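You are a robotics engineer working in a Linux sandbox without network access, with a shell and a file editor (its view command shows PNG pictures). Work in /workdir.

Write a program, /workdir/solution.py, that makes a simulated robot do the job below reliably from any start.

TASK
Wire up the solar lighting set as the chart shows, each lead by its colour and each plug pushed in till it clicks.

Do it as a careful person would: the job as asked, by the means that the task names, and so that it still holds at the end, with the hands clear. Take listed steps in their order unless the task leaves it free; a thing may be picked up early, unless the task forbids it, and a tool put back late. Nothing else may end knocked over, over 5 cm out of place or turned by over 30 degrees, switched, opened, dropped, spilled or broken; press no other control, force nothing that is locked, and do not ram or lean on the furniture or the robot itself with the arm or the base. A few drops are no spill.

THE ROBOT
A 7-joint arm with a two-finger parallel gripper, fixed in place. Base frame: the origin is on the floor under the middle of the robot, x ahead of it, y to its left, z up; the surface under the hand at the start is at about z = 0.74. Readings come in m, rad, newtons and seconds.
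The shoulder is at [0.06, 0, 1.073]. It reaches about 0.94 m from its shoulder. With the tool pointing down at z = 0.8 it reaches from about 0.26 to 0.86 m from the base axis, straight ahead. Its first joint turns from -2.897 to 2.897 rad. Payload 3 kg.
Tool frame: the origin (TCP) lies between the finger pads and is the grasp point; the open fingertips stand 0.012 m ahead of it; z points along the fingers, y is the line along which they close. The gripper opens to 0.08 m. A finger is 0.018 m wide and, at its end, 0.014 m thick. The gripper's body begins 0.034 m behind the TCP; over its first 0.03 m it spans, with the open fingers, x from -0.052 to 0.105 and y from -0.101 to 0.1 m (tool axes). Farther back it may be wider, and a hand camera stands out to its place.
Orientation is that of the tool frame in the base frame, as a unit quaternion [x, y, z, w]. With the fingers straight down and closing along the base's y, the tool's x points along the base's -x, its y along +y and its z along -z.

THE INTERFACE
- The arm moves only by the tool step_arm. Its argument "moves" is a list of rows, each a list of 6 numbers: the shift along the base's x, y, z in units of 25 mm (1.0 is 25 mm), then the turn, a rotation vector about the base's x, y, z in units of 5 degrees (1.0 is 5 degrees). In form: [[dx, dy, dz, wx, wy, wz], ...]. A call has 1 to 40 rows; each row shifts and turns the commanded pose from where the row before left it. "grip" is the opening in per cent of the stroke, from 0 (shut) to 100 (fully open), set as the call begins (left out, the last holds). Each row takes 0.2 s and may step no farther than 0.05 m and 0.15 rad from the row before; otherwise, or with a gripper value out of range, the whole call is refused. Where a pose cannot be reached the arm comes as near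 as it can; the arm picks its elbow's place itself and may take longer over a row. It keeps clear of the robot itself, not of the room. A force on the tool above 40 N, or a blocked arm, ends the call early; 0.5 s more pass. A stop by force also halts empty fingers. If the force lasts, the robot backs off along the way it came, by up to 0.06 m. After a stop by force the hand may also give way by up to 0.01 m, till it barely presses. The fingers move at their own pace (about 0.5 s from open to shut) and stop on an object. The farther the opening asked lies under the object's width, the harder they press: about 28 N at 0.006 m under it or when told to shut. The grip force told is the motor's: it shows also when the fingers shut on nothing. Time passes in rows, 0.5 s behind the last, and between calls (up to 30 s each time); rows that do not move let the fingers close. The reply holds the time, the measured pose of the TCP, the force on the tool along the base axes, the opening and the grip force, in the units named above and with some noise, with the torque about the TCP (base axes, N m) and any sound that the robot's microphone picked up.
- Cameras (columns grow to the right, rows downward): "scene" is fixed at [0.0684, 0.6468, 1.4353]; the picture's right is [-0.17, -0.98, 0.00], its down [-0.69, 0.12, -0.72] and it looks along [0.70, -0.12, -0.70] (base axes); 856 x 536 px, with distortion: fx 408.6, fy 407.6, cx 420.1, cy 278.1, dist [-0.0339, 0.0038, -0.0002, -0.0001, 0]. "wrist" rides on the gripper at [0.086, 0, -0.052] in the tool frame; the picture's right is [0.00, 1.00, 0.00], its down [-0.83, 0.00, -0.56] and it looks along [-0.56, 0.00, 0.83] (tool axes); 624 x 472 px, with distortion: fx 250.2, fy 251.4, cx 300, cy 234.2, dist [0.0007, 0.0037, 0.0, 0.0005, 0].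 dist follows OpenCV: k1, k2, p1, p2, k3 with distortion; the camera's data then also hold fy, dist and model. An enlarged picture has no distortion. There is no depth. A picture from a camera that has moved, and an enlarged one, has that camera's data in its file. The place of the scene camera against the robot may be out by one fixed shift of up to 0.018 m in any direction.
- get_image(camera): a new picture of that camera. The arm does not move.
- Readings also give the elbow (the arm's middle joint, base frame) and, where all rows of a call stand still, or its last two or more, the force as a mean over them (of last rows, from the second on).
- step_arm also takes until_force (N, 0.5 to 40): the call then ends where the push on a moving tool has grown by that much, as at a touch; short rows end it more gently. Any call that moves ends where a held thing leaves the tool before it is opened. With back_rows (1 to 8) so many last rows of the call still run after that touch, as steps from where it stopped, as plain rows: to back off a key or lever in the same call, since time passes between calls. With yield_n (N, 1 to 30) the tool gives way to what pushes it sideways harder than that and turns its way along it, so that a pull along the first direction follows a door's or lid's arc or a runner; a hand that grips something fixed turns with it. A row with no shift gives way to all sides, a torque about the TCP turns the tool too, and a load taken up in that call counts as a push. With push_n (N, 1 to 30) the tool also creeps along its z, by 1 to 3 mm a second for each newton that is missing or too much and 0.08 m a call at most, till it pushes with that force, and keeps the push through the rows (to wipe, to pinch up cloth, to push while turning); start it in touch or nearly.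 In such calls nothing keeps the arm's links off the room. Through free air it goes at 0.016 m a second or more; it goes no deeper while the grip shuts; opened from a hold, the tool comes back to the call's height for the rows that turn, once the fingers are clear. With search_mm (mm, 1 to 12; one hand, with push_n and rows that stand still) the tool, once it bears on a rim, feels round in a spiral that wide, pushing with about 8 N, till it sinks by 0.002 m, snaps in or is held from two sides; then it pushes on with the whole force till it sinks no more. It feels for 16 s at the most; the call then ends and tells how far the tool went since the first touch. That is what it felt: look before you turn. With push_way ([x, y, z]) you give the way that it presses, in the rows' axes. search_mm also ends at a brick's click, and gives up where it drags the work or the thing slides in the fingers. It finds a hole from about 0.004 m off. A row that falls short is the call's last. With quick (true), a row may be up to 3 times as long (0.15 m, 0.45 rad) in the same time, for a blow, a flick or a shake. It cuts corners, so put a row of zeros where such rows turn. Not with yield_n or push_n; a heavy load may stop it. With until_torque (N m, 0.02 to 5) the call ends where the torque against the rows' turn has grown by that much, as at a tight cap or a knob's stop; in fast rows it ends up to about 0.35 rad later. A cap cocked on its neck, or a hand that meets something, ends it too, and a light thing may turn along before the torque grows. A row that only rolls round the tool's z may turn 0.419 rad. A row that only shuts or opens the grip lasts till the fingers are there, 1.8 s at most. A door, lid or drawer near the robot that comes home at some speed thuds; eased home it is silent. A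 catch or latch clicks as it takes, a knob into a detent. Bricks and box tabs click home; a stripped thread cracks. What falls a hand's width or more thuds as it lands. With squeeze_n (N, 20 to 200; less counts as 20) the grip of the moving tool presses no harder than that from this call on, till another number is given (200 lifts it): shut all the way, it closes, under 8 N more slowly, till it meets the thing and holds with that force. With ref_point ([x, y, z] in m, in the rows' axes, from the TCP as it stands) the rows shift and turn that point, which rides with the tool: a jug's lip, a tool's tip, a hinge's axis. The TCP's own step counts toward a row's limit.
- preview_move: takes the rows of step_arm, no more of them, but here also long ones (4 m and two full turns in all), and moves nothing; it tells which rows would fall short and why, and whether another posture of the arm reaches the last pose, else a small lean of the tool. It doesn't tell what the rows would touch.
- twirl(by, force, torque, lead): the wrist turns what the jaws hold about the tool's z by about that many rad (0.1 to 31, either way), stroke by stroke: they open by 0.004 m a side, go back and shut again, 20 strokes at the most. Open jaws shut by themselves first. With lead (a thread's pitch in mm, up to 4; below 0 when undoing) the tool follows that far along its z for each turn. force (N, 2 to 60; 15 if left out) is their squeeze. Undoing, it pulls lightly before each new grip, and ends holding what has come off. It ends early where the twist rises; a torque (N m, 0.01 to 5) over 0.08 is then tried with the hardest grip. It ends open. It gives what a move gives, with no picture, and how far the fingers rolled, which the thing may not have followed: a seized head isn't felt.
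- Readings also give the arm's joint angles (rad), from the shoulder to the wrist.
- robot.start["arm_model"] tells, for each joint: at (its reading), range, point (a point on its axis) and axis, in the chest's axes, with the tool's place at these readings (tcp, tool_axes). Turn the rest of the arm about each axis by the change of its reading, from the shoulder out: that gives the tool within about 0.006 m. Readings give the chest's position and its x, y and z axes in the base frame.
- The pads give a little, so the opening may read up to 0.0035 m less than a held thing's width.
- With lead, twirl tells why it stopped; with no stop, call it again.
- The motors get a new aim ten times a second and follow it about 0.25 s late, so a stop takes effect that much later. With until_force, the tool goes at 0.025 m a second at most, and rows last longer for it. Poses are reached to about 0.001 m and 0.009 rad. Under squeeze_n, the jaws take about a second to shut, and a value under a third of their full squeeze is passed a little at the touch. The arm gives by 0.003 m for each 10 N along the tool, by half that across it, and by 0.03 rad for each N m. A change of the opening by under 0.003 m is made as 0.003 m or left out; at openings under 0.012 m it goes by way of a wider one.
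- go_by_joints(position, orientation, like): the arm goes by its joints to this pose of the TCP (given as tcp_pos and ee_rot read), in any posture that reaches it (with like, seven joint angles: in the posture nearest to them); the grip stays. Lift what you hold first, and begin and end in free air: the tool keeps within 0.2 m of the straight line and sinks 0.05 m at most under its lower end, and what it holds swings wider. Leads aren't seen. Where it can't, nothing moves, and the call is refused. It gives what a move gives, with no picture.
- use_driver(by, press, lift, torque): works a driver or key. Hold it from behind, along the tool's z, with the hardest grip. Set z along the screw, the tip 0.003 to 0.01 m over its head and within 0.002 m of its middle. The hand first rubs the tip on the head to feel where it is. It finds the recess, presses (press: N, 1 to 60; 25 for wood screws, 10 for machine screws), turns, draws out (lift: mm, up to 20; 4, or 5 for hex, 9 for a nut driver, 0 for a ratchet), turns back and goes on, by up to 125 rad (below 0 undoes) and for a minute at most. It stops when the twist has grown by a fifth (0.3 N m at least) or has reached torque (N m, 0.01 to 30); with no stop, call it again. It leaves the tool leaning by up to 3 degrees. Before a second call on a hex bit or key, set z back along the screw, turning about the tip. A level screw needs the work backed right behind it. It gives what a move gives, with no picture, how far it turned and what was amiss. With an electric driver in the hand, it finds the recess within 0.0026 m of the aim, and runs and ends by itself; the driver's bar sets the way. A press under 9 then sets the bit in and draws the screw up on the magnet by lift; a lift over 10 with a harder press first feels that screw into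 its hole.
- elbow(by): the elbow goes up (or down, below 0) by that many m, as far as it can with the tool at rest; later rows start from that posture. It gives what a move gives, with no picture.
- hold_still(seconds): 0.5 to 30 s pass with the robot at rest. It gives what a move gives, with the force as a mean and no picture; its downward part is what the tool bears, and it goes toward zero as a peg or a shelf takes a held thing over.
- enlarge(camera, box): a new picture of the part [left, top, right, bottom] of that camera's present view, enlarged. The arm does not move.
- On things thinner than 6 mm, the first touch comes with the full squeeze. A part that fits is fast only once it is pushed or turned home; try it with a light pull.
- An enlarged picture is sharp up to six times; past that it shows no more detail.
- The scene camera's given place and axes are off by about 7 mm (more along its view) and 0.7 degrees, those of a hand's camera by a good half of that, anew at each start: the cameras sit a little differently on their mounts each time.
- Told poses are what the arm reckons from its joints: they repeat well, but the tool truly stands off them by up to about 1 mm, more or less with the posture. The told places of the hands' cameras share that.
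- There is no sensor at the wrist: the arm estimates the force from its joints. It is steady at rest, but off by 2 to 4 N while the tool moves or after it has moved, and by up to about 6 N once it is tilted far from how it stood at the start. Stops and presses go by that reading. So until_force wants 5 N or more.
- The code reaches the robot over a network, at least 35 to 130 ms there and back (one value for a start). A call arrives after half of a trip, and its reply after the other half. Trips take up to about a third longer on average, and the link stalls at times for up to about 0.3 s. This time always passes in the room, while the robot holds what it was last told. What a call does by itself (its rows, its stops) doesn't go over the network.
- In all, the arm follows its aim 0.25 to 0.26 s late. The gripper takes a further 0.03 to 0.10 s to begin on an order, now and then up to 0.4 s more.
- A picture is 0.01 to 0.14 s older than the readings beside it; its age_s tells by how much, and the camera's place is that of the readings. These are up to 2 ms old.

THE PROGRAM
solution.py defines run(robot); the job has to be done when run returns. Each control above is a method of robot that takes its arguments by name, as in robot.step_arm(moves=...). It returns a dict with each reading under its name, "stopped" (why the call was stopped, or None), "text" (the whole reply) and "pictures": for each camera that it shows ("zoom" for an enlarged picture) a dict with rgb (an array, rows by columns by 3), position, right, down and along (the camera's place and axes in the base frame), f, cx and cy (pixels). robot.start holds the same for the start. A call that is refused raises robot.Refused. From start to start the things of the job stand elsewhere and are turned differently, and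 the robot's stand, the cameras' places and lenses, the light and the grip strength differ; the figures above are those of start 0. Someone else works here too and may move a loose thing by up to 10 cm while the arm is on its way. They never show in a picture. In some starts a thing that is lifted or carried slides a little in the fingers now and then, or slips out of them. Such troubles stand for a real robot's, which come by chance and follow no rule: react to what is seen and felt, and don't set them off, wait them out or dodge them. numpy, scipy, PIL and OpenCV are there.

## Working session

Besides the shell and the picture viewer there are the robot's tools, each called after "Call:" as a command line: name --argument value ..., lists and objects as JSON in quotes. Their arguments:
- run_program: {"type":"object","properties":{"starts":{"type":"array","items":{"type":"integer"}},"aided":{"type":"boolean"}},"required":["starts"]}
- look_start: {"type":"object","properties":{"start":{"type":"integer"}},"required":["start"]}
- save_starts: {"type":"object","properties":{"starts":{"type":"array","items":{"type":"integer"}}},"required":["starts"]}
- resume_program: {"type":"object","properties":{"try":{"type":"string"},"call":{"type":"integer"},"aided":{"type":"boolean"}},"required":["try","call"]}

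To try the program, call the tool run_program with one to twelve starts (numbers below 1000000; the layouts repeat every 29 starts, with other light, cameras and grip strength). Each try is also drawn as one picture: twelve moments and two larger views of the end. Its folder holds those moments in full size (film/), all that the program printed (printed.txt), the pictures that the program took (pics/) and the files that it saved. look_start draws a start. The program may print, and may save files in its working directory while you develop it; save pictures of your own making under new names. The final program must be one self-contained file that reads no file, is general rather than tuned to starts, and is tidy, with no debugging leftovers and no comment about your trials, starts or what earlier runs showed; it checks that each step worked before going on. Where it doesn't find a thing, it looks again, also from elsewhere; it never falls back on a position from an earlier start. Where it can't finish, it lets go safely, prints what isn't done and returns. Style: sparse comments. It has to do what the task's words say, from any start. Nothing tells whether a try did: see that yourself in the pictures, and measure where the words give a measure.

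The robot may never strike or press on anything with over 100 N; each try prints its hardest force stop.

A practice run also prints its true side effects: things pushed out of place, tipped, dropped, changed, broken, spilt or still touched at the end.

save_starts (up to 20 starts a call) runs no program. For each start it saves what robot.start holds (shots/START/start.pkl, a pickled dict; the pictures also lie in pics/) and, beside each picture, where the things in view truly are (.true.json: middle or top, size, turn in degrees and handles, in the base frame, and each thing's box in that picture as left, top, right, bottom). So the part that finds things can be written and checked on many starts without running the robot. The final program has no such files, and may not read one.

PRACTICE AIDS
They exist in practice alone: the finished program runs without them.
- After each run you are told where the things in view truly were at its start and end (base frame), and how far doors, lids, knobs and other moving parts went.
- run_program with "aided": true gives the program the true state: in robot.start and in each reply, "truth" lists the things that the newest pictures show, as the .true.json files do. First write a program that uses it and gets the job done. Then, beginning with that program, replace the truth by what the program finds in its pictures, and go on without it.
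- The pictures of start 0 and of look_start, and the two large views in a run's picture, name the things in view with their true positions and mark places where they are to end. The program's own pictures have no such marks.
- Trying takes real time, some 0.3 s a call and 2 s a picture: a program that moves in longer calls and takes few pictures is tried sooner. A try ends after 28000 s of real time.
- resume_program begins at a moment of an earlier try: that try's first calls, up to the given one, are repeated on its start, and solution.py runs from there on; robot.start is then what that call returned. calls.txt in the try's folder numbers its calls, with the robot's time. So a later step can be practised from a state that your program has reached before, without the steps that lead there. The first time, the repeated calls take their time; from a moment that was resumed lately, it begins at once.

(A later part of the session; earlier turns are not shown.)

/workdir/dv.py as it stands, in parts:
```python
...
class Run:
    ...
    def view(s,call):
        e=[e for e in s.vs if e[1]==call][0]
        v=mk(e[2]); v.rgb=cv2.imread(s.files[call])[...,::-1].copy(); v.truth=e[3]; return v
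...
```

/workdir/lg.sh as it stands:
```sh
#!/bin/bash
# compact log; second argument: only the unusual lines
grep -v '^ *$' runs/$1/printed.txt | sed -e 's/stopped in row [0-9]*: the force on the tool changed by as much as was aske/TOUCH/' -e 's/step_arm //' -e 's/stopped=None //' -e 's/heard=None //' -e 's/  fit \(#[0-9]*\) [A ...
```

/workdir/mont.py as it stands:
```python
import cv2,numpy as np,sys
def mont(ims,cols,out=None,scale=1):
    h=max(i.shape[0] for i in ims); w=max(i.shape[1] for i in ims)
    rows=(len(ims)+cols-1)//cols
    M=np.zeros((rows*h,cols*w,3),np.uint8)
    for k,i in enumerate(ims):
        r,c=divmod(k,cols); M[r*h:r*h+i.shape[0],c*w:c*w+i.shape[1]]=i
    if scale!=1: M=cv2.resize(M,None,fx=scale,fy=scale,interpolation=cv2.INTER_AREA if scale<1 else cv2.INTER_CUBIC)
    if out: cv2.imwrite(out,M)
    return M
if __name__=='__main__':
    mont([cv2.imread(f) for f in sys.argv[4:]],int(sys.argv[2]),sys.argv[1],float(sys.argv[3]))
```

View /workdir/tmp/b.png

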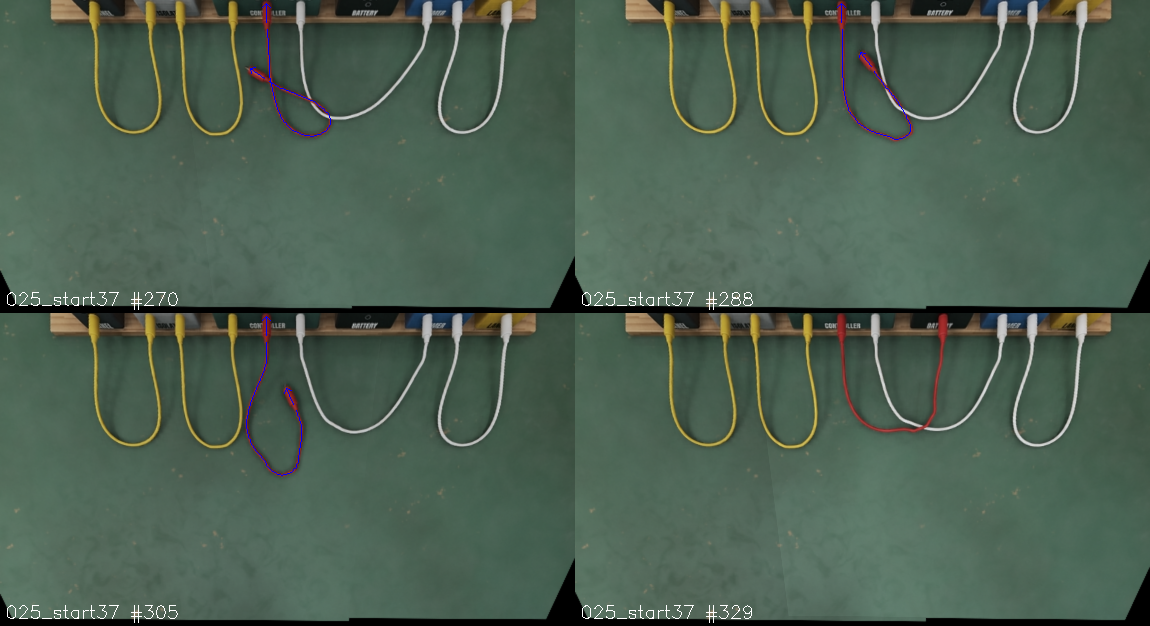

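Call:
run_program --starts '[44,45,47,48,52,54,55,56,57,58,60,70]' --aided true

```text
start 44: the program ran to its end; ended at 546 s after 315 calls; force stops 0; side effects: none; picture: runs/026_start44/film.png
truly, at the start (base frame, m): yellow lead middle [0.464, -0.044, 0.743]; yellow plug middle [0.577, -0.051, 0.746], turned -114.0 degrees; yellow plug middle [0.544, -0.124, 0.746], turned -114.0 degrees; yellow lead middle [0.508, 0.28, 0.743]; yellow plug middle [0.62, 0.292, 0.746], turned -105.0 degrees; yellow plug middle [0.6, 0.214, 0.746], turned -105.0 degrees; red lead middle [0.578, 0.091, 0.743]; red plug middle [0.662, 0.165, 0.746], turned -70.0 degrees; red plug middle [0.69, 0.09, 0.746], turned -70.0 degrees; white lead middle [0.531, -0.318, 0.743]; white plug middle [0.63, -0.264, 0.746], turned -82.0 degrees; white plug middle [0.64, -0.343, 0.746], turned -82.0 degrees; white lead middle [0.547, -0.062, 0.744]; white plug middle [0.646, -0.026, 0.746], turned -85.0 degrees; white plug middle [0.653, -0.105, 0.746], turned -85.0 degrees
truly, at the end (base frame, m): yellow lead middle [0.622, 0.076, 0.761]; yellow plug middle [0.726, 0.118, 0.78], turned -90.0 degrees; yellow plug middle [0.726, 0.04, 0.78], turned -90.0 degrees; yellow lead middle [0.623, 0.202, 0.76]; yellow plug middle [0.726, 0.245, 0.78], turned -90.0 degrees; yellow plug middle [0.726, 0.162, 0.78], turned -90.0 degrees; red lead middle [0.625, -0.084, 0.759]; red plug middle [0.726, -0.01, 0.779], turned -90.0 degrees; red plug middle [0.726, -0.16, 0.78], turned -90.0 degrees; white lead middle [0.623, -0.332, 0.759]; white plug middle [0.726, -0.292, 0.78], turned -90.0 degrees; white plug middle [0.726, -0.365, 0.78], turned -90.0 degrees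; white lead middle [0.63, -0.152, 0.759]; white plug middle [0.726, -0.06, 0.78], turned -90.0 degrees; white plug middle [0.726, -0.248, 0.78], turned -90.0 degrees
                                                                                                                                                                                                                                                                                                                                                                                                                                                                                                                                                                                                                                                                                                                                                                                                                                                                                                                                                                                                                                                                                                                                                                                                                                                                                                                                                                                                                                                                                                                                                                                                                                                                                                                                                                                                                                                                                                                                                                                                                                                                                                                                                                                                                                                                                                                         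                                                                                                                                                                                                             
END seated [0, 1, 2, 3, 4, 5, 6, 7, 8, 9] calls 315 real 774

start 45: the program ran to its end; ended at 506 s after 287 calls; force stops 0; side effects: none; picture: runs/026_start45/film.png
truly, at the start (base frame, m): yellow lead middle [0.521, -0.404, 0.743]; yellow plug middle [0.582, -0.305, 0.747], turned -50.0 degrees; yellow plug middle [0.631, -0.38, 0.746], turned -56.0 degrees; yellow lead middle [0.584, 0.115, 0.743]; yellow plug middle [0.682, 0.171, 0.746], turned -81.0 degrees; yellow plug middle [0.694, 0.092, 0.746], turned -81.0 degrees; red lead middle [0.496, -0.166, 0.743]; red plug middle [0.599, -0.121, 0.746], turned -87.0 degrees; red plug middle [0.603, -0.201, 0.746], turned -87.0 degrees; white lead middle [0.581, -0.547, 0.743]; white plug middle [0.642, -0.452, 0.746], turned -54.0 degrees; white plug middle [0.689, -0.517, 0.746], turned -54.0 degrees; white lead middle [0.583, -0.281, 0.743]; white plug middle [0.692, -0.252, 0.746], turned -96.0 degrees; white plug middle [0.684, -0.331, 0.746], turned -95.0 degrees
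truly, at the end (base frame, m): yellow lead middle [0.622, -0.073, 0.76]; yellow plug middle [0.726, -0.032, 0.78], turned -90.0 degrees; yellow plug middle [0.726, -0.11, 0.78], turned -90.0 degrees; yellow lead middle [0.623, 0.055, 0.76]; yellow plug middle [0.726, 0.095, 0.78], turned -90.0 degrees; yellow plug middle [0.726, 0.012, 0.78], turned -90.0 degrees; red lead middle [0.625, -0.237, 0.76]; red plug middle [0.726, -0.16, 0.78], turned -90.0 degrees; red plug middle [0.726, -0.31, 0.78], turned -90.0 degrees; white lead middle [0.623, -0.476, 0.76]; white plug middle [0.726, -0.442, 0.78], turned -90.0 degrees; white plug middle [0.726, -0.515, 0.78], turned -90.0 degrees; white lead middle [0.63, -0.302, 0.758]; white plug middle [0.726, -0.21, 0.78], turned -90.0 degrees; white plug middle [0.726, -0.398, 0.78], turned -90.0 degrees
                                                                                                                                                                                                                                                                                                                                                                                                                                                                                                                                                                                                                                                                                                                                                                                                                                                                                                                                                                                                                                                                                                                                                                                                                                                                                                                                                                                                                                                                                                                                                                                                  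                                                                                                                                                                                                                                                                                                                                                                                                                                                                                                                                                                                                                                                                                                                                                                                                                                                                                                                                    
END seated [0, 1, 2, 3, 4, 5, 6, 7, 8, 9] calls 287 real 659

start 47: the program ran to its end; ended at 571 s after 332 calls; force stops 0; side effects: none; picture: runs/026_start47/film.png
truly, at the start (base frame, m): yellow lead middle [0.528, -0.367, 0.743]; yellow plug middle [0.631, -0.323, 0.746], turned -87.0 degrees; yellow plug middle [0.635, -0.402, 0.746], turned -87.0 degrees; yellow lead middle [0.487, 0.035, 0.743]; yellow plug middle [0.581, 0.097, 0.746], turned -77.0 degrees; yellow plug middle [0.598, 0.019, 0.746], turned -77.0 degrees; red lead middle [0.581, -0.037, 0.743]; red plug middle [0.685, 0.012, 0.746], turned -89.0 degrees; red plug middle [0.686, -0.067, 0.746], turned -89.0 degrees; white lead middle [0.462, -0.471, 0.743]; white plug middle [0.569, -0.437, 0.746], turned -93.0 degrees; white plug middle [0.564, -0.517, 0.746], turned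 -93.0 degrees; white lead middle [0.566, -0.235, 0.743]; white plug middle [0.669, -0.19, 0.746], turned -87.0 degrees; white plug middle [0.673, -0.27, 0.746], turned -87.0 degrees
truly, at the end (base frame, m): yellow lead middle [0.622, -0.069, 0.76]; yellow plug middle [0.726, -0.032, 0.78], turned -90.0 degrees; yellow plug middle [0.726, -0.11, 0.78], turned -90.0 degrees; yellow lead middle [0.623, 0.052, 0.76]; yellow plug middle [0.726, 0.095, 0.78], turned -90.0 degrees; yellow plug middle [0.726, 0.012, 0.78], turned -90.0 degrees; red lead middle [0.626, -0.241, 0.76]; red plug middle [0.726, -0.16, 0.78], turned -90.0 degrees; red plug middle [0.726, -0.31, 0.78], turned -90.0 degrees; white lead middle [0.623, -0.482, 0.76]; white plug middle [0.726, -0.442, 0.78], turned -90.0 degrees; white plug middle [0.726, -0.515, 0.78], turned -89.0 degrees; white lead middle [0.63, -0.302, 0.759]; white plug middle [0.726, -0.21, 0.78], turned -90.0 degrees; white plug middle [0.726, -0.398, 0.78], turned -90.0 degrees
                                                                                                                                                                                                                                                                                                                                                                                                                                                                                                                                                                                                                                                                                                                                                                                                                                                                                                                                                                                                                                                                                                                                                                                                                                                                                                                                                                                                           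                                                                                                                                                                                                                                                                                                                                                                                                                                                                                                                                                                                                                                                                                                                                                                                                                                                                                                                                                                                                                                                                                                                           
END seated [0, 1, 2, 3, 4, 5, 6, 7, 8, 9] calls 332 real 803

start 48: the program ran to its end; ended at 546 s after 319 calls; force stops 0; side effects: none; picture: runs/026_start48/film.png
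truly, at the start (base frame, m): yellow lead middle [0.557, 0.319, 0.743]; yellow plug middle [0.603, 0.422, 0.746], turned -45.0 degrees; yellow plug middle [0.66, 0.366, 0.746], turned -45.0 degrees; yellow lead middle [0.223, 0.643, 0.743]; yellow plug middle [0.299, 0.726, 0.746], turned -63.0 degrees; yellow plug middle [0.335, 0.655, 0.746], turned -63.0 degrees; red lead middle [0.372, 0.505, 0.743]; red plug middle [0.413, 0.61, 0.746], turned -42.0 degrees; red plug middle [0.472, 0.556, 0.746], turned -42.0 degrees; white lead middle [0.59, 0.182, 0.743]; white plug middle [0.643, 0.281, 0.746], turned -49.0 degrees; white plug middle [0.695, 0.221, 0.746], turned -49.0 degrees; white lead middle [0.447, 0.428, 0.743]; white plug middle [0.519, 0.515, 0.746], turned -60.0 degrees; white plug middle [0.558, 0.446, 0.746], turned -60.0 degrees
truly, at the end (base frame, m): yellow lead middle [0.421, 0.53, 0.76]; yellow plug middle [0.465, 0.632, 0.78], turned -45.0 degrees; yellow plug middle [0.52, 0.577, 0.779], turned -45.0 degrees; yellow lead middle [0.332, 0.62, 0.76]; yellow plug middle [0.375, 0.722, 0.78], turned -46.0 degrees; yellow plug middle [0.434, 0.663, 0.78], turned -45.0 degrees; red lead middle [0.537, 0.419, 0.759]; red plug middle [0.556, 0.541, 0.78], turned -45.0 degrees; red plug middle [0.662, 0.435, 0.78], turned -45.0 degrees; white lead middle [0.71, 0.241, 0.759]; white plug middle [0.755, 0.342, 0.78], turned -44.0 degrees; white plug middle [0.807, 0.29, 0.78], turned -45.0 degrees; white lead middle [0.59, 0.374, 0.759]; white plug middle [0.591, 0.506, 0.78], turned -45.0 degrees; white plug middle [0.724, 0.373, 0.78], turned -45.0 degrees
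                                                                                                                                                                                                                                                                                                                                                                                                                                                                                                                                                                                                                                                                                                                                                                                                                                                                                                                                                                                                                                                                                                                                                                                                                                                                                                                                                                                                                                                                                                                                                                                                                                                                                                                                                                                                                                                                                                                                                                                                                                                                                                                                                                                                                                                                                                                                                                                                                                                                                                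                                      
END seated [0, 1, 2, 3, 4, 5, 6, 7, 8, 9] calls 319 real 712

start 52: the program ran to its end; ended at 496 s after 288 calls; force stops 0; side effects: none; picture: runs/026_start52/film.png
truly, at the start (base frame, m): yellow lead middle [0.561, -0.226, 0.743]; yellow plug middle [0.664, -0.18, 0.746], turned -87.0 degrees; yellow plug middle [0.669, -0.26, 0.746], turned -87.0 degrees; yellow lead middle [0.556, 0.222, 0.743]; yellow plug middle [0.654, 0.279, 0.746], turned -81.0 degrees; yellow plug middle [0.667, 0.2, 0.746], turned -81.0 degrees; red lead middle [0.534, 0.121, 0.743]; red plug middle [0.64, 0.161, 0.746], turned -90.0 degrees; red plug middle [0.639, 0.081, 0.746], turned -90.0 degrees; white lead middle [0.559, -0.341, 0.743]; white plug middle [0.671, -0.336, 0.746], turned -108.0 degrees; white plug middle [0.646, -0.411, 0.746], turned -108.0 degrees; white lead middle [0.575, -0.033, 0.743]; white plug middle [0.688, -0.033, 0.746], turned -110.0 degrees; white plug middle [0.66, -0.107, 0.746], turned -110.0 degrees
truly, at the end (base frame, m): yellow lead middle [0.626, 0.08, 0.759]; yellow plug middle [0.726, 0.118, 0.78], turned -90.0 degrees; yellow plug middle [0.726, 0.04, 0.78], turned -90.0 degrees; yellow lead middle [0.623, 0.202, 0.76]; yellow plug middle [0.726, 0.245, 0.78], turned -91.0 degrees; yellow plug middle [0.726, 0.162, 0.78], turned -90.0 degrees; red lead middle [0.629, -0.086, 0.766]; red plug middle [0.726, -0.01, 0.78], turned -90.0 degrees; red plug middle [0.726, -0.16, 0.78], turned -90.0 degrees; white lead middle [0.623, -0.326, 0.759]; white plug middle [0.726, -0.292, 0.78], turned -90.0 degrees; white plug middle [0.726, -0.365, 0.779], turned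 -90.0 degrees; white lead middle [0.63, -0.152, 0.758]; white plug middle [0.726, -0.06, 0.78], turned -90.0 degrees; white plug middle [0.726, -0.248, 0.78], turned -90.0 degrees
                                                                                                                                                                                                                                                                                                                                                                                                                                                                                                                                                                                                                                                                                                                                                                                                                                                                                                                                                                                                                                                                                                                                                                                                                                                                                                                                                                                                                                                                                                                                                                                                                                                                                                                                                                                                                                                                                                                                                                                                                                                                                                                                                                                                                                                                                                           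                                                                                                                                                                                                                           
END seated [0, 1, 2, 3, 4, 5, 6, 7, 8, 9] calls 288 real 695

start 54: the program ran to its end; ended at 592 s after 320 calls; force stops 0; side effects: none; picture: runs/026_start54/film.png
truly, at the start (base frame, m): yellow lead middle [0.497, 0.249, 0.744]; yellow plug middle [0.554, 0.346, 0.747], turned -51.0 degrees; yellow plug middle [0.603, 0.284, 0.746], turned -51.0 degrees; yellow lead middle [0.209, 0.512, 0.743]; yellow plug middle [0.27, 0.606, 0.746], turned -54.0 degrees; yellow plug middle [0.317, 0.542, 0.746], turned -54.0 degrees; red lead middle [0.395, 0.35, 0.743]; red plug middle [0.419, 0.46, 0.746], turned -33.0 degrees; red plug middle [0.486, 0.417, 0.746], turned -33.0 degrees; white lead middle [0.639, 0.196, 0.743]; white plug middle [0.706, 0.286, 0.746], turned -57.0 degrees; white plug middle [0.749, 0.219, 0.746], turned -57.0 degrees; white lead middle [0.531, 0.357, 0.743]; white plug middle [0.55, 0.468, 0.746], turned -30.0 degrees; white plug middle [0.619, 0.427, 0.746], turned -30.0 degrees
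truly, at the end (base frame, m): yellow lead middle [0.416, 0.535, 0.76]; yellow plug middle [0.465, 0.632, 0.78], turned -45.0 degrees; yellow plug middle [0.52, 0.577, 0.78], turned -45.0 degrees; yellow lead middle [0.33, 0.622, 0.76]; yellow plug middle [0.375, 0.722, 0.78], turned -45.0 degrees; yellow plug middle [0.434, 0.663, 0.78], turned -46.0 degrees; red lead middle [0.536, 0.419, 0.759]; red plug middle [0.555, 0.541, 0.779], turned -45.0 degrees; red plug middle [0.662, 0.435, 0.78], turned -45.0 degrees; white lead middle [0.707, 0.244, 0.76]; white plug middle [0.755, 0.342, 0.78], turned -45.0 degrees; white plug middle [0.807, 0.29, 0.78], turned -45.0 degrees; white lead middle [0.63, 0.375, 0.789]; white plug middle [0.59, 0.505, 0.78], turned -44.0 degrees; white plug middle [0.724, 0.373, 0.78], turned -45.0 degrees
                                                                                                                                                                                                                                                                                                                                                                                                                                                                                                                                                                                                                                                                                                                                                                                                                                                                                                                                                                                                                                                                                                                                                                                                                                                                                                                                                                                                                                                                                                                                                                                                            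                                                                                                                                                                                                                                                                                                                                                                                                                                                                                                                                                                                                                                                                                                                                                                                                                                                                                                                          
END seated [0, 1, 2, 3, 4, 5, 6, 7, 8, 9] calls 320 real 843

start 55: the program ran to its end; ended at 499 s after 300 calls; force stops 0; side effects: none; picture: runs/026_start55/film.png
truly, at the start (base frame, m): yellow lead middle [0.592, 0.192, 0.745]; yellow plug middle [0.643, 0.29, 0.75], turned -50.0 degrees; yellow plug middle [0.706, 0.223, 0.746], turned -57.0 degrees; yellow lead middle [0.369, 0.452, 0.743]; yellow plug middle [0.359, 0.567, 0.746], turned -14.0 degrees; yellow plug middle [0.427, 0.543, 0.747], turned -10.0 degrees; red lead middle [0.437, 0.451, 0.744]; red plug middle [0.503, 0.541, 0.746], turned -55.0 degrees; red plug middle [0.547, 0.476, 0.746], turned -60.0 degrees; white lead middle [0.732, 0.104, 0.743]; white plug middle [0.797, 0.196, 0.746], turned -56.0 degrees; white plug middle [0.841, 0.129, 0.746], turned -56.0 degrees; white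 lead middle [0.579, 0.266, 0.743]; white plug middle [0.59, 0.378, 0.746], turned -26.0 degrees; white plug middle [0.661, 0.343, 0.746], turned -27.0 degrees
truly, at the end (base frame, m): yellow lead middle [0.488, 0.463, 0.759]; yellow plug middle [0.536, 0.561, 0.779], turned -45.0 degrees; yellow plug middle [0.591, 0.506, 0.78], turned -45.0 degrees; yellow lead middle [0.404, 0.547, 0.758]; yellow plug middle [0.446, 0.651, 0.78], turned -45.0 degrees; yellow plug middle [0.505, 0.592, 0.779], turned -45.0 degrees; red lead middle [0.607, 0.348, 0.76]; red plug middle [0.626, 0.471, 0.78], turned -45.0 degrees; red plug middle [0.732, 0.365, 0.78], turned -45.0 degrees; white lead middle [0.777, 0.174, 0.759]; white plug middle [0.826, 0.271, 0.78], turned -45.0 degrees; white plug middle [0.877, 0.219, 0.779], turned -45.0 degrees; white lead middle [0.659, 0.302, 0.758]; white plug middle [0.662, 0.435, 0.78], turned -45.0 degrees; white plug middle [0.794, 0.302, 0.779], turned -45.0 degrees
                                                                                                                                                                                                                                                                                                                                                                                                                                                                                                                                                                                                                                                                                                                                                                                                                                                                                                                                                                                                                                                                                                                                                                                                                                                                                                                                                                                                                                  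                                                                                                                                                                                                                                                                                                                                                                                                                                                                                                                                                                                                                                                                                                                                                                                                                                                                                                                                                                                                                                                                                                    
END seated [0, 1, 2, 3, 4, 5, 6, 7, 8, 9] calls 300 real 727

start 56: the program ran to its end; ended at 635 s after 400 calls; force stops 0; side effects: none; picture: runs/026_start56/film.png
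truly, at the start (base frame, m): yellow lead middle [0.505, -0.356, 0.744]; yellow plug middle [0.605, -0.29, 0.746], turned -70.0 degrees; yellow plug middle [0.609, -0.371, 0.747], turned -77.0 degrees; yellow lead middle [0.465, 0.03, 0.743]; yellow plug middle [0.558, 0.094, 0.746], turned -76.0 degrees; yellow plug middle [0.577, 0.017, 0.746], turned -76.0 degrees; red lead middle [0.569, -0.173, 0.743]; red plug middle [0.668, -0.112, 0.746], turned -79.0 degrees; red plug middle [0.676, -0.191, 0.746], turned -79.0 degrees; white lead middle [0.573, -0.422, 0.743]; white plug middle [0.686, -0.426, 0.746], turned -113.0 degrees; white plug middle [0.655, -0.499, 0.746], turned -112.0 degrees; white lead middle [0.584, -0.177, 0.745]; white plug middle [0.695, -0.154, 0.746], turned -99.0 degrees; white plug middle [0.682, -0.231, 0.746], turned -98.0 degrees
truly, at the end (base frame, m): yellow lead middle [0.623, -0.08, 0.759]; yellow plug middle [0.726, -0.032, 0.779], turned -89.0 degrees; yellow plug middle [0.726, -0.11, 0.78], turned -90.0 degrees; yellow lead middle [0.623, 0.051, 0.76]; yellow plug middle [0.726, 0.095, 0.78], turned -90.0 degrees; yellow plug middle [0.726, 0.012, 0.78], turned -90.0 degrees; red lead middle [0.627, -0.236, 0.766]; red plug middle [0.726, -0.16, 0.78], turned -89.0 degrees; red plug middle [0.726, -0.31, 0.78], turned -89.0 degrees; white lead middle [0.623, -0.479, 0.757]; white plug middle [0.726, -0.442, 0.779], turned -90.0 degrees; white plug middle [0.726, -0.515, 0.779], turned -90.0 degrees; white lead middle [0.631, -0.43, 0.76]; white plug middle [0.601, -0.313, 0.746], turned 11.0 degrees; white plug middle [0.726, -0.398, 0.78], turned -91.0 degrees
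                                                                                                                                                                                                                                                                                                                                                                                                                                                                                                                                                                                                                                                                                                                                                                                                                                                                                                                                                                                                                                                                                                                                                                                                                                                                                                                                                                                                                                                                                                                                                                                                                                                                                                                                                                                                                                                                                                                                                                                                                                                                                                                                                                                                                                                                                                                                                                                                                                                                                                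                                         
END seated [0, 1, 2, 3, 4, 6, 7, 8, 9] calls 400 real 895

start 57: the program ran to its end; ended at 837 s after 494 calls; force stops 0; side effects: none; picture: runs/026_start57/film.png
truly, at the start (base frame, m): yellow lead middle [0.473, -0.239, 0.743]; yellow plug middle [0.585, -0.237, 0.746], turned -110.0 degrees; yellow plug middle [0.558, -0.312, 0.746], turned -110.0 degrees; yellow lead middle [0.502, 0.183, 0.743]; yellow plug middle [0.611, 0.156, 0.746], turned -125.0 degrees; yellow plug middle [0.565, 0.09, 0.746], turned -125.0 degrees; red lead middle [0.492, 0.011, 0.743]; red plug middle [0.604, 0.027, 0.746], turned -103.0 degrees; red plug middle [0.586, -0.051, 0.746], turned -103.0 degrees; white lead middle [0.525, -0.388, 0.743]; white plug middle [0.638, -0.386, 0.746], turned -110.0 degrees; white plug middle [0.611, -0.461, 0.746], turned -110.0 degrees; white lead middle [0.475, -0.094, 0.743]; white plug middle [0.587, -0.104, 0.746], turned -116.0 degrees; white plug middle [0.552, -0.176, 0.746], turned -116.0 degrees
truly, at the end (base frame, m): yellow lead middle [0.572, -0.019, 0.76]; yellow plug middle [0.676, 0.018, 0.779], turned -90.0 degrees; yellow plug middle [0.676, -0.06, 0.78], turned -90.0 degrees; yellow lead middle [0.573, 0.107, 0.759]; yellow plug middle [0.676, 0.145, 0.78], turned -90.0 degrees; yellow plug middle [0.676, 0.062, 0.779], turned -90.0 degrees; red lead middle [0.578, -0.183, 0.759]; red plug middle [0.676, -0.11, 0.78], turned -90.0 degrees; red plug middle [0.676, -0.26, 0.78], turned -90.0 degrees; white lead middle [0.573, -0.427, 0.76]; white plug middle [0.676, -0.392, 0.78], turned -90.0 degrees; white plug middle [0.676, -0.465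, 0.779], turned -89.0 degrees; white lead middle [0.58, -0.256, 0.759]; white plug middle [0.676, -0.16, 0.78], turned -90.0 degrees; white plug middle [0.676, -0.348, 0.78], turned -90.0 degrees
                                                                                                                                                                                                                                                                                                                                                                                                                                                                                                                                                                                                                                                                                                                                                                                                                                                                                                                                                                                                                                                                                                                                                                                                                                                                                                                                                                                                                                                                                                                                                                                                                                                                                                                                                                                                                                                                                                                                                                                                                                                                                                                                                                                                                                                                                           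                                                                                                                                                                                                                                          
END seated [0, 1, 2, 3, 4, 5, 6, 7, 8, 9] calls 494 real 1053

start 58: the program ran to its end; ended at 488 s after 293 calls; force stops 0; side effects: none; picture: runs/026_start58/film.png
truly, at the start (base frame, m): yellow lead middle [0.515, -0.214, 0.743]; yellow plug middle [0.61, -0.155, 0.746], turned -78.0 degrees; yellow plug middle [0.626, -0.233, 0.746], turned -79.0 degrees; yellow lead middle [0.526, 0.265, 0.743]; yellow plug middle [0.634, 0.297, 0.746], turned -95.0 degrees; yellow plug middle [0.628, 0.217, 0.746], turned -95.0 degrees; red lead middle [0.526, 0.118, 0.743]; red plug middle [0.639, 0.117, 0.746], turned -112.0 degrees; red plug middle [0.609, 0.042, 0.746], turned -112.0 degrees; white lead middle [0.486, -0.28, 0.745]; white plug middle [0.596, -0.295, 0.747], turned -118.0 degrees; white plug middle [0.562, -0.366, 0.746], turned -121.0 degrees; white lead middle [0.565, -0.107, 0.743]; white plug middle [0.662, -0.064, 0.746], turned -79.0 degrees; white plug middle [0.678, -0.142, 0.746], turned -79.0 degrees
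truly, at the end (base frame, m): yellow lead middle [0.622, 0.081, 0.758]; yellow plug middle [0.726, 0.118, 0.78], turned -90.0 degrees; yellow plug middle [0.726, 0.04, 0.78], turned -90.0 degrees; yellow lead middle [0.623, 0.2, 0.76]; yellow plug middle [0.726, 0.245, 0.779], turned -90.0 degrees; yellow plug middle [0.726, 0.162, 0.78], turned -90.0 degrees; red lead middle [0.626, -0.087, 0.759]; red plug middle [0.726, -0.01, 0.78], turned -90.0 degrees; red plug middle [0.726, -0.16, 0.78], turned -90.0 degrees; white lead middle [0.622, -0.326, 0.759]; white plug middle [0.726, -0.292, 0.779], turned -89.0 degrees; white plug middle [0.725, -0.365, 0.779], turned -89.0 degrees; white lead middle [0.631, -0.144, 0.759]; white plug middle [0.726, -0.06, 0.78], turned -90.0 degrees; white plug middle [0.726, -0.248, 0.78], turned -89.0 degrees
                                                                                                                                                                                                                                                                                                                                                                                                                                                                                                                                                                                                                                                                                                                                                                                                                                                                                                                                                                                                                                                                                                                                                                                                                                                                                                                                                                                                                                                                                                                                                                                                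                                                                                                                                                                                                                                                                                                                                                                                                                                                                                                                                                                                                                                                                                                                                                                                                                                                                                                                                      
END seated [0, 1, 2, 3, 4, 5, 6, 7, 8, 9] calls 293 real 684

start 60: the program ran to its end; ended at 617 s after 333 calls; force stops 0; side effects: none; picture: runs/026_start60/film.png
truly, at the start (base frame, m): yellow lead middle [0.515, 0.335, 0.743]; yellow plug middle [0.6, 0.409, 0.746], turned -69.0 degrees; yellow plug middle [0.628, 0.333, 0.746], turned -70.0 degrees; yellow lead middle [0.224, 0.627, 0.743]; yellow plug middle [0.301, 0.71, 0.746], turned -64.0 degrees; yellow plug middle [0.336, 0.638, 0.746], turned -64.0 degrees; red lead middle [0.39, 0.412, 0.744]; red plug middle [0.372, 0.528, 0.746], turned -9.0 degrees; red plug middle [0.45, 0.501, 0.746], turned -10.0 degrees; white lead middle [0.685, 0.168, 0.743]; white plug middle [0.744, 0.263, 0.746], turned -52.0 degrees; white plug middle [0.793, 0.2, 0.746], turned -52.0 degrees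; white lead middle [0.471, 0.384, 0.746]; white plug middle [0.503, 0.493, 0.746], turned -35.0 degrees; white plug middle [0.565, 0.443, 0.747], turned -37.0 degrees
truly, at the end (base frame, m): yellow lead middle [0.423, 0.537, 0.759]; yellow plug middle [0.465, 0.632, 0.779], turned -45.0 degrees; yellow plug middle [0.52, 0.577, 0.779], turned -46.0 degrees; yellow lead middle [0.333, 0.618, 0.759]; yellow plug middle [0.375, 0.722, 0.78], turned -45.0 degrees; yellow plug middle [0.434, 0.663, 0.779], turned -45.0 degrees; red lead middle [0.542, 0.469, 0.795]; red plug middle [0.556, 0.541, 0.78], turned -45.0 degrees; red plug middle [0.661, 0.436, 0.78], turned -47.0 degrees; white lead middle [0.707, 0.244, 0.759]; white plug middle [0.755, 0.342, 0.779], turned -45.0 degrees; white plug middle [0.807, 0.29, 0.78], turned -44.0 degrees; white lead middle [0.59, 0.372, 0.759]; white plug middle [0.591, 0.506, 0.78], turned -45.0 degrees; white plug middle [0.724, 0.373, 0.779], turned -45.0 degrees
                                                                                                                                                                                                                                                                                                                                                                                                                                                                                                                                                                                                                                                                                                                                                                                                                                                                                                                                                                                                                                                                                                                                                                                                                                                                                                                                                                                                                           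                                                                                                                                                                                                                                                                                                                                                                                                                                                                                                                                                                                                                                                                                                                                                                                                                                                                                                                                                                                                                                                                                                           
END seated [0, 1, 2, 3, 4, 5, 6, 7, 8, 9] calls 333 real 828

start 70: the program ran to its end; ended at 524 s after 304 calls; force stops 0; side effects: none; picture: runs/026_start70/film.png
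truly, at the start (base frame, m): yellow lead middle [0.574, -0.086, 0.744]; yellow plug middle [0.686, -0.105, 0.746], turned -115.0 degrees; yellow plug middle [0.645, -0.17, 0.746], turned -120.0 degrees; yellow lead middle [0.501, 0.246, 0.743]; yellow plug middle [0.603, 0.294, 0.746], turned -86.0 degrees; yellow plug middle [0.609, 0.214, 0.746], turned -86.0 degrees; red lead middle [0.518, 0.088, 0.744]; red plug middle [0.601, 0.174, 0.746], turned -65.0 degrees; red plug middle [0.625, 0.092, 0.747], turned -60.0 degrees; white lead middle [0.494, -0.272, 0.743]; white plug middle [0.604, -0.248, 0.746], turned -99.0 degrees; white plug middle [0.592, -0.327, 0.746], turned -99.0 degrees; white lead middle [0.566, 0.005, 0.745]; white plug middle [0.681, 0.04, 0.746], turned -92.0 degrees; white plug middle [0.661, -0.037, 0.746], turned -88.0 degrees
truly, at the end (base frame, m): yellow lead middle [0.624, 0.132, 0.76]; yellow plug middle [0.726, 0.168, 0.78], turned -91.0 degrees; yellow plug middle [0.726, 0.09, 0.78], turned -90.0 degrees; yellow lead middle [0.623, 0.256, 0.76]; yellow plug middle [0.726, 0.295, 0.78], turned -90.0 degrees; yellow plug middle [0.726, 0.212, 0.78], turned -90.0 degrees; red lead middle [0.626, -0.039, 0.759]; red plug middle [0.726, 0.04, 0.78], turned -90.0 degrees; red plug middle [0.726, -0.11, 0.78], turned -90.0 degrees; white lead middle [0.623, -0.276, 0.76]; white plug middle [0.726, -0.242, 0.78], turned -90.0 degrees; white plug middle [0.726, -0.315, 0.78], turned -90.0 degrees; white lead middle [0.631, -0.095, 0.761]; white plug middle [0.726, -0.01, 0.779], turned -90.0 degrees; white plug middle [0.726, -0.198, 0.78], turned -90.0 degrees
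                                                                                                                                                                                                                                                                                                                                                                                                                                                                                                                                                                                                                                                                                                                                                                                                                                                                                                                                                                                                                                                                                                                                                                                                                                                                                                                                                                                                                                                                                                                                                                                                                                                                                                                                                                                                                                                                                                                                                                                                                                                                                                                                                                                                                                                                                                                                                                                                                                                                                                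                                      
END seated [0, 1, 2, 3, 4, 5, 6, 7, 8, 9] calls 304 real 733
```

```bash
cd /workdir; ./lg.sh 026_start56 q | tail -22; for s in 44 45 47 48 52 54 55 57 58 60 70; do echo "== $s"; ./lg.sh 026_start$s q | grep -v ^END | cut -c1-120; done
```

```text
  grasp #68 g173 s311 z16 y56 w=0.0120 
   #89 F=[-0.1, -0.2, 1.5] w=0.0036 REACH
  cable #93 Y True g299 s-173 z13 y-88 -> g340 s140 z16 y-90 top 263
  grasp #133 g60 s-230 z16 y-6 w=0.0120 
  cable #181 Y True g167 s170 z13 y47 -> g228 s140 z16 y-0 top 83
  grasp #223 g68 s-35 z16 y-8 w=0.0120 
  cable #252 W True g158 s-62 z13 y67 -> g142 s-252 z16 y86 top 170
survey #268 t=440 seated=0123789 n=10 HIDDEN W[g24.4 s-347.8 z6.5 y-1.8 p0.0]
  cable #281 R True g234 s11 z13 y-87 -> g295 s-40 z16 y-90 top 263
survey #297 t=501 seated=0123789 n=10 HIDDEN W[g21.9 s-338.0 z6.5 y1.6 p0.0]
  grasp #307 g154 s-73 z16 y18 w=0.0120 
survey #333 t=550 seated=01236789 n=10 HIDDEN W[g23.7 s-342.9 z6.5 y-2.4 p0.0]
  grasp #344 g142 s-1 z16 y23 w=0.0120 
survey #368 t=596 seated=012346789 n=10 HIDDEN W[g22.9 s-342.4 z6.5 y-1.8 p0.0]
survey #384 t=613 seated=012346789 n=10 HIDDEN W[g22.9 s-338.5 z6.5 y1.1 p0.0]
survey #400 t=634 seated=012346789 n=10 HIDDEN W[g22.9 s-342.5 z6.5 y-1.8 p0.0]
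Not done, as no remaining plug could be found and taken: the white lead from socket 6 to socket 8 is not fully plugged in.
END seated [0, 1, 2, 3, 4, 6, 7, 8, 9] calls 400 real 895
== 44
  cable #93 W True g253 s-3 z13 y-84 -> g295 s-145 z16 y-90 top 263
  cable #154 R True g223 s123 z13 y-70 -> g385 s-145 z16 y-90 top 263
  cable #217 Y True g333 s38 z13 y64 -> g295 s140 z16 y90 top 263
  hindrance #273 (row 9: joint 3, 7 at its end (1 is at the shoulder); short 
== 45
   #27 F=[-0.6, 0.7, 0.3] w=0.0799 REACH
   #59 F=[-1.4, 0.7, 1.2] w=0.0797 REACH
  cable #138 Y True g273 s-241 z13 y-60 -> g369 s140 z16 y-90 top 262
  cable #155 R True g308 s27 z13 y-87 -> g370 s35 z16 y-90 top 263
== 47
   #26 F=[-1.1, 0.4, -2.4] w=0.0799 REACH
  cable #70 W True g184 s-242 z13 y36 -> g159 s-265 z16 y0 top 89
  cable #112 R True g224 s158 z13 y-86 -> g399 s80 z16 y-90 top 262
  cable #174 Y True g277 s-166 z13 y92 -> g271 s218 z16 y61 top 263
  cable #282 Y True g277 s208 z13 y81 -> g291 s125 z16 y90 top 274
== 48
  grasp #69 g129 s-190 z16 y37 w=0.0120 
  cable #95 R True g235 s150 z13 y89 -> g420 s53 z16 y61 top 262
  grasp #135 g69 s356 z16 y17 w=0.0120 
  cable #162 Y True g234 s-109 z13 y88 -> g368 s170 z16 y90 top 262
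  grasp #224 g191 s210 z16 y69 w=0.0120 
  cable #249 W True g103 s-4 z13 y39 -> g168 s-10 z16 y0 top 113
  grasp #264 g110 s-3 z18 y18 w=0.0120 
== 52
  cable #93 R True g270 s165 z13 y-91 -> g391 s-163 z16 y-61 top 263
  cable #153 Y True g243 s-189 z13 y-83 -> g294 s125 z16 y-90 top 262
  hindrance #283 (row 2: joint 5, 6 at its end (1 is at the shoulder); short 
== 54
  grasp #46 g96 s-239 z16 y-12 w=0.0120 
  grasp #68 g107 s-325 z16 y-17 w=0.0120 
   #133 F=[0.0, -1.6, 1.1] w=0.0032 REACH
  cable #140 Y True g327 s-111 z13 y86 -> g370 s155 z16 y90 top 263
  cable #158 W True g219 s-98 z13 y-56 -> g381 s-190 z16 y-90 top 274
  grasp #193 g227 s-224 z16 y-113 w=0.0120 
  cable #219 Y True g321 s-119 z13 y-46 -> g352 s155 z16 y-90 top 276
  grasp #259 g162 s-39 z16 y-27 w=0.0120 
  grasp #281 g179 s174 z16 y-3 w=0.0120 
== 55
   #60 F=[0.6, -0.7, -2.2] w=0.0800 REACH
  cable #140 Y True g300 s-126 z13 y87 -> g383 s65 z16 y90 top 262
  cable #206 R True g216 s193 z13 y75 -> g383 s-40 z16 y90 top 262
== 57
  cable #129 R True g262 s187 z13 y-103 -> g391 s-268 z16 y-61 top 263
  cable #146 Y True g279 s-55 z13 y71 -> g270 s233 z16 y61 top 262
   #247 stopped=TOUCH F=[1.0, 0.9, 0.5] w=0.0157 
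  BLOCKED #248 g397 s-282 z13 y-65 w=0.0157 [-0.0008  0.0002  0.0033 -0.0044 -0.      0.    ]
  cable #252 R True g397 s-282 z13 y-65 -> g340 s20 z16 y-90 top 263
   #260 stopped=TOUCH F=[2.4, 0.6, 1.3] w=0.0165 
  BLOCKED #261 g403 s-271 z13 y-66 w=0.0165 [-0.0001  0.0004  0.0034 -0.0002 -0.0022  0.0034]
  cable #265 R True g403 s-271 z13 y-66 -> g337 s35 z16 y-90 top 275
   #275 stopped=TOUCH F=[1.7, 0.6, 0.6] w=0.0165 
  BLOCKED #276 g391 s-291 z13 y-60 w=0.0165 [-0.0002 -0.0004  0.0034 -0.0013  0.001  -0.0017]
  cable #280 R True g391 s-291 z13 y-60 -> g349 s5 z16 y-90 top 272
   #289 stopped=TOUCH F=[0.6, 0.7, 0.4] w=0.0165 
  BLOCKED #290 g405 s-259 z13 y-71 w=0.0165 [-0.0002 -0.0001  0.0033  0.0006  0.001   0.0056]
  cable #294 R True g405 s-259 z13 y-71 -> g349 s35 z16 y-90 top 287
   #302 stopped=TOUCH F=[1.0, 0.6, 1.1] w=0.0154 
  BLOCKED #303 g382 s-302 z13 y-57 w=0.0154 [-0.      0.0001  0.0037  0.     -0.0006 -0.0072]
  cable #307 R True g382 s-302 z13 y-57 -> g334 s5 z16 y-90 top 287
  cable #325 R True g408 s-247 z13 y-82 -> g331 s50 z16 y-90 top 299
  grasp #335 g317 s34 z13 y-65 w=0.0000 
  EMPTY at let_go #335 g317 s34 z13 y-65
  cable #339 R True g317 s34 z13 y-65 -> g325 s35 z16 y-90 top 263
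  grasp #350 g311 s24 z13 y-59 w=0.0000 
  EMPTY at let_go #350 g311 s24 z13 y-58
  cable #354 R True g311 s24 z13 y-59 -> g353 s-10 z16 y-90 top 276
  grasp #365 g321 s46 z13 y-66 w=0.0000 
  EMPTY at let_go #365 g321 s46 z13 y-66
  cable #369 R True g321 s46 z13 y-66 -> g364 s5 z16 y-90 top 273
  grasp #380 g304 s13 z13 y-56 w=0.0000 
  EMPTY at let_go #380 g304 s13 z13 y-57
  cable #384 R True g304 s13 z13 y-56 -> g320 s20 z16 y-90 top 288
  grasp #394 g326 s60 z13 y-79 w=0.0000 
  EMPTY at let_go #394 g326 s60 z13 y-79
  cable #398 R True g326 s60 z13 y-79 -> g408 s-70 z16 y-90 top 287
  grasp #410 g297 s4 z13 y-43 w=0.0000 
  EMPTY at let_go #410 g297 s4 z14 y-43
  cable #414 R True g297 s4 z13 y-43 -> g318 s5 z16 y-90 top 301
  grasp #424 g326 s74 z13 y76 w=0.0000 
  EMPTY at let_go #424 g326 s74 z13 y76
  cable #428 R True g326 s74 z13 y76 -> g321 s-55 z16 y90 top 304
  cable #445 R True g287 s-3 z13 y-19 -> g375 s-25 z16 y-90 top 314
== 58
  cable #137 Y True g289 s-183 z13 y105 -> g376 s128 z16 y61 top 263
  cable #247 Y True g363 s133 z13 y41 -> g300 s125 z16 y90 top 268
== 60
  cable #140 W True g250 s-8 z13 y84 -> g394 s-190 z16 y90 top 272
  cable #158 R True g66 s-130 z13 y-10 -> g363 s35 z16 y-90 top 287
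  cable #175 Y True g251 s-59 z13 y64 -> g294 s140 z16 y90 top 262
  cable #285 W True g395 s-201 z13 y-76 -> g325 s-160 z16 y-90 top 263
== 70
  cable #110 Y True g151 s229 z13 y-23 -> g144 s260 z16 y-0 top 89
  cable #149 Y True g225 s-42 z13 y61 -> g420 s215 z16 y90 top 268
  cable #211 R True g223 s-15 z13 y-66 -> g325 s50 z16 y-90 top 263
```

```bash
cd /workdir && python3 sv.py 026_start56 130 400
```

```text
11
```

View /workdir/tmp/b.png

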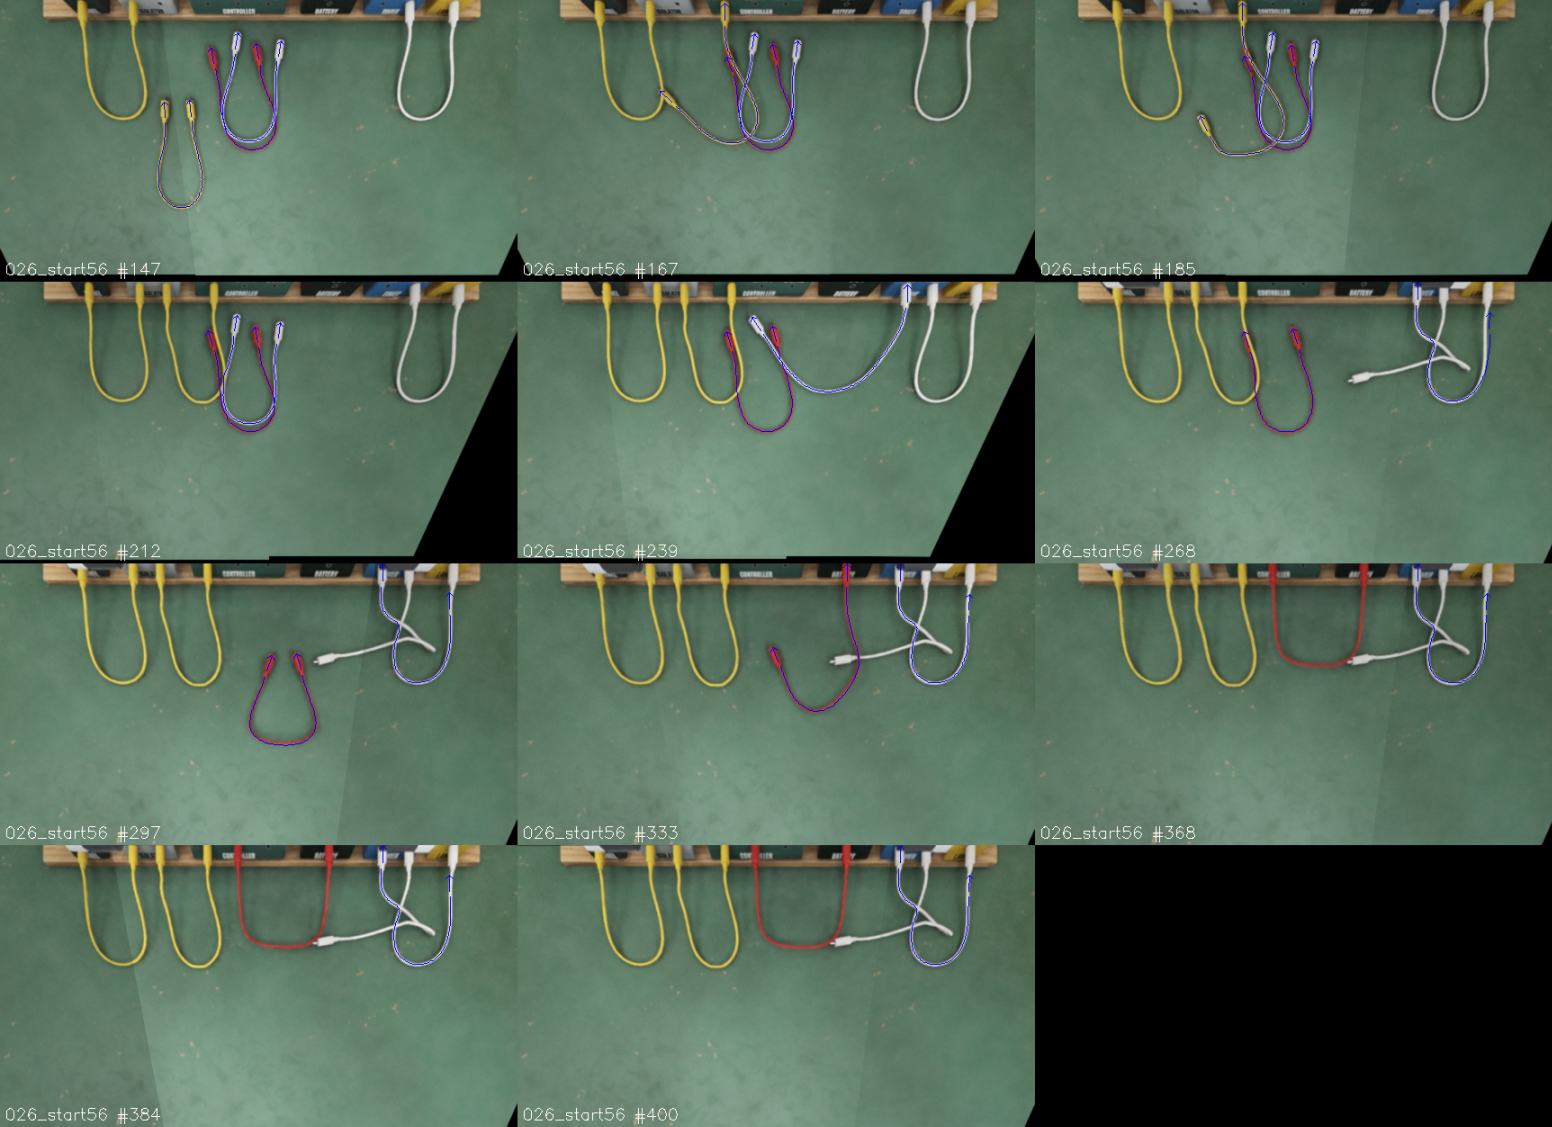

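```bash
cd /workdir && python3 - <<'EOF'
from dv import *
R=Run('026_start57'); print([e[1] for e in R.surveys])
for e in R.surveys:
    t=R.view(e[1]).truth; t=t['things'] if isinstance(t,dict) else t
    print(e[1],[x['top_z'] for x in t if x['name']=='red lead'],end='; ')
EOF
python3 sv.py 026_start57 110 135 026_start57 235 245 026_start57 305 345 026_start57 425 455
```

```text
[33, 54, 76, 96, 116, 133, 152, 173, 196, 218, 241, 256, 269, 284, 298, 313, 329, 343, 358, 373, 388, 404, 418, 432, 449, 471, 494]
33 [0.746]; 54 [0.746]; 76 [0.746]; 96 [0.746]; 116 [0.746]; 133 [0.78]; 152 [0.78]; 173 [0.78]; 196 [0.78]; 218 [0.78]; 241 [0.78]; 256 [0.777]; 269 [0.774]; 284 [0.772]; 298 [0.771]; 313 [0.771]; 329 [0.775]; 343 [0.775]; 358 [0.775]; 373 [0.775]; 388 [0.775]; 404 [0.775]; 418 [0.775]; 432 [0.775]; 449 [0.781]; 471 [0.779]; 494 [0.779]; 8
```

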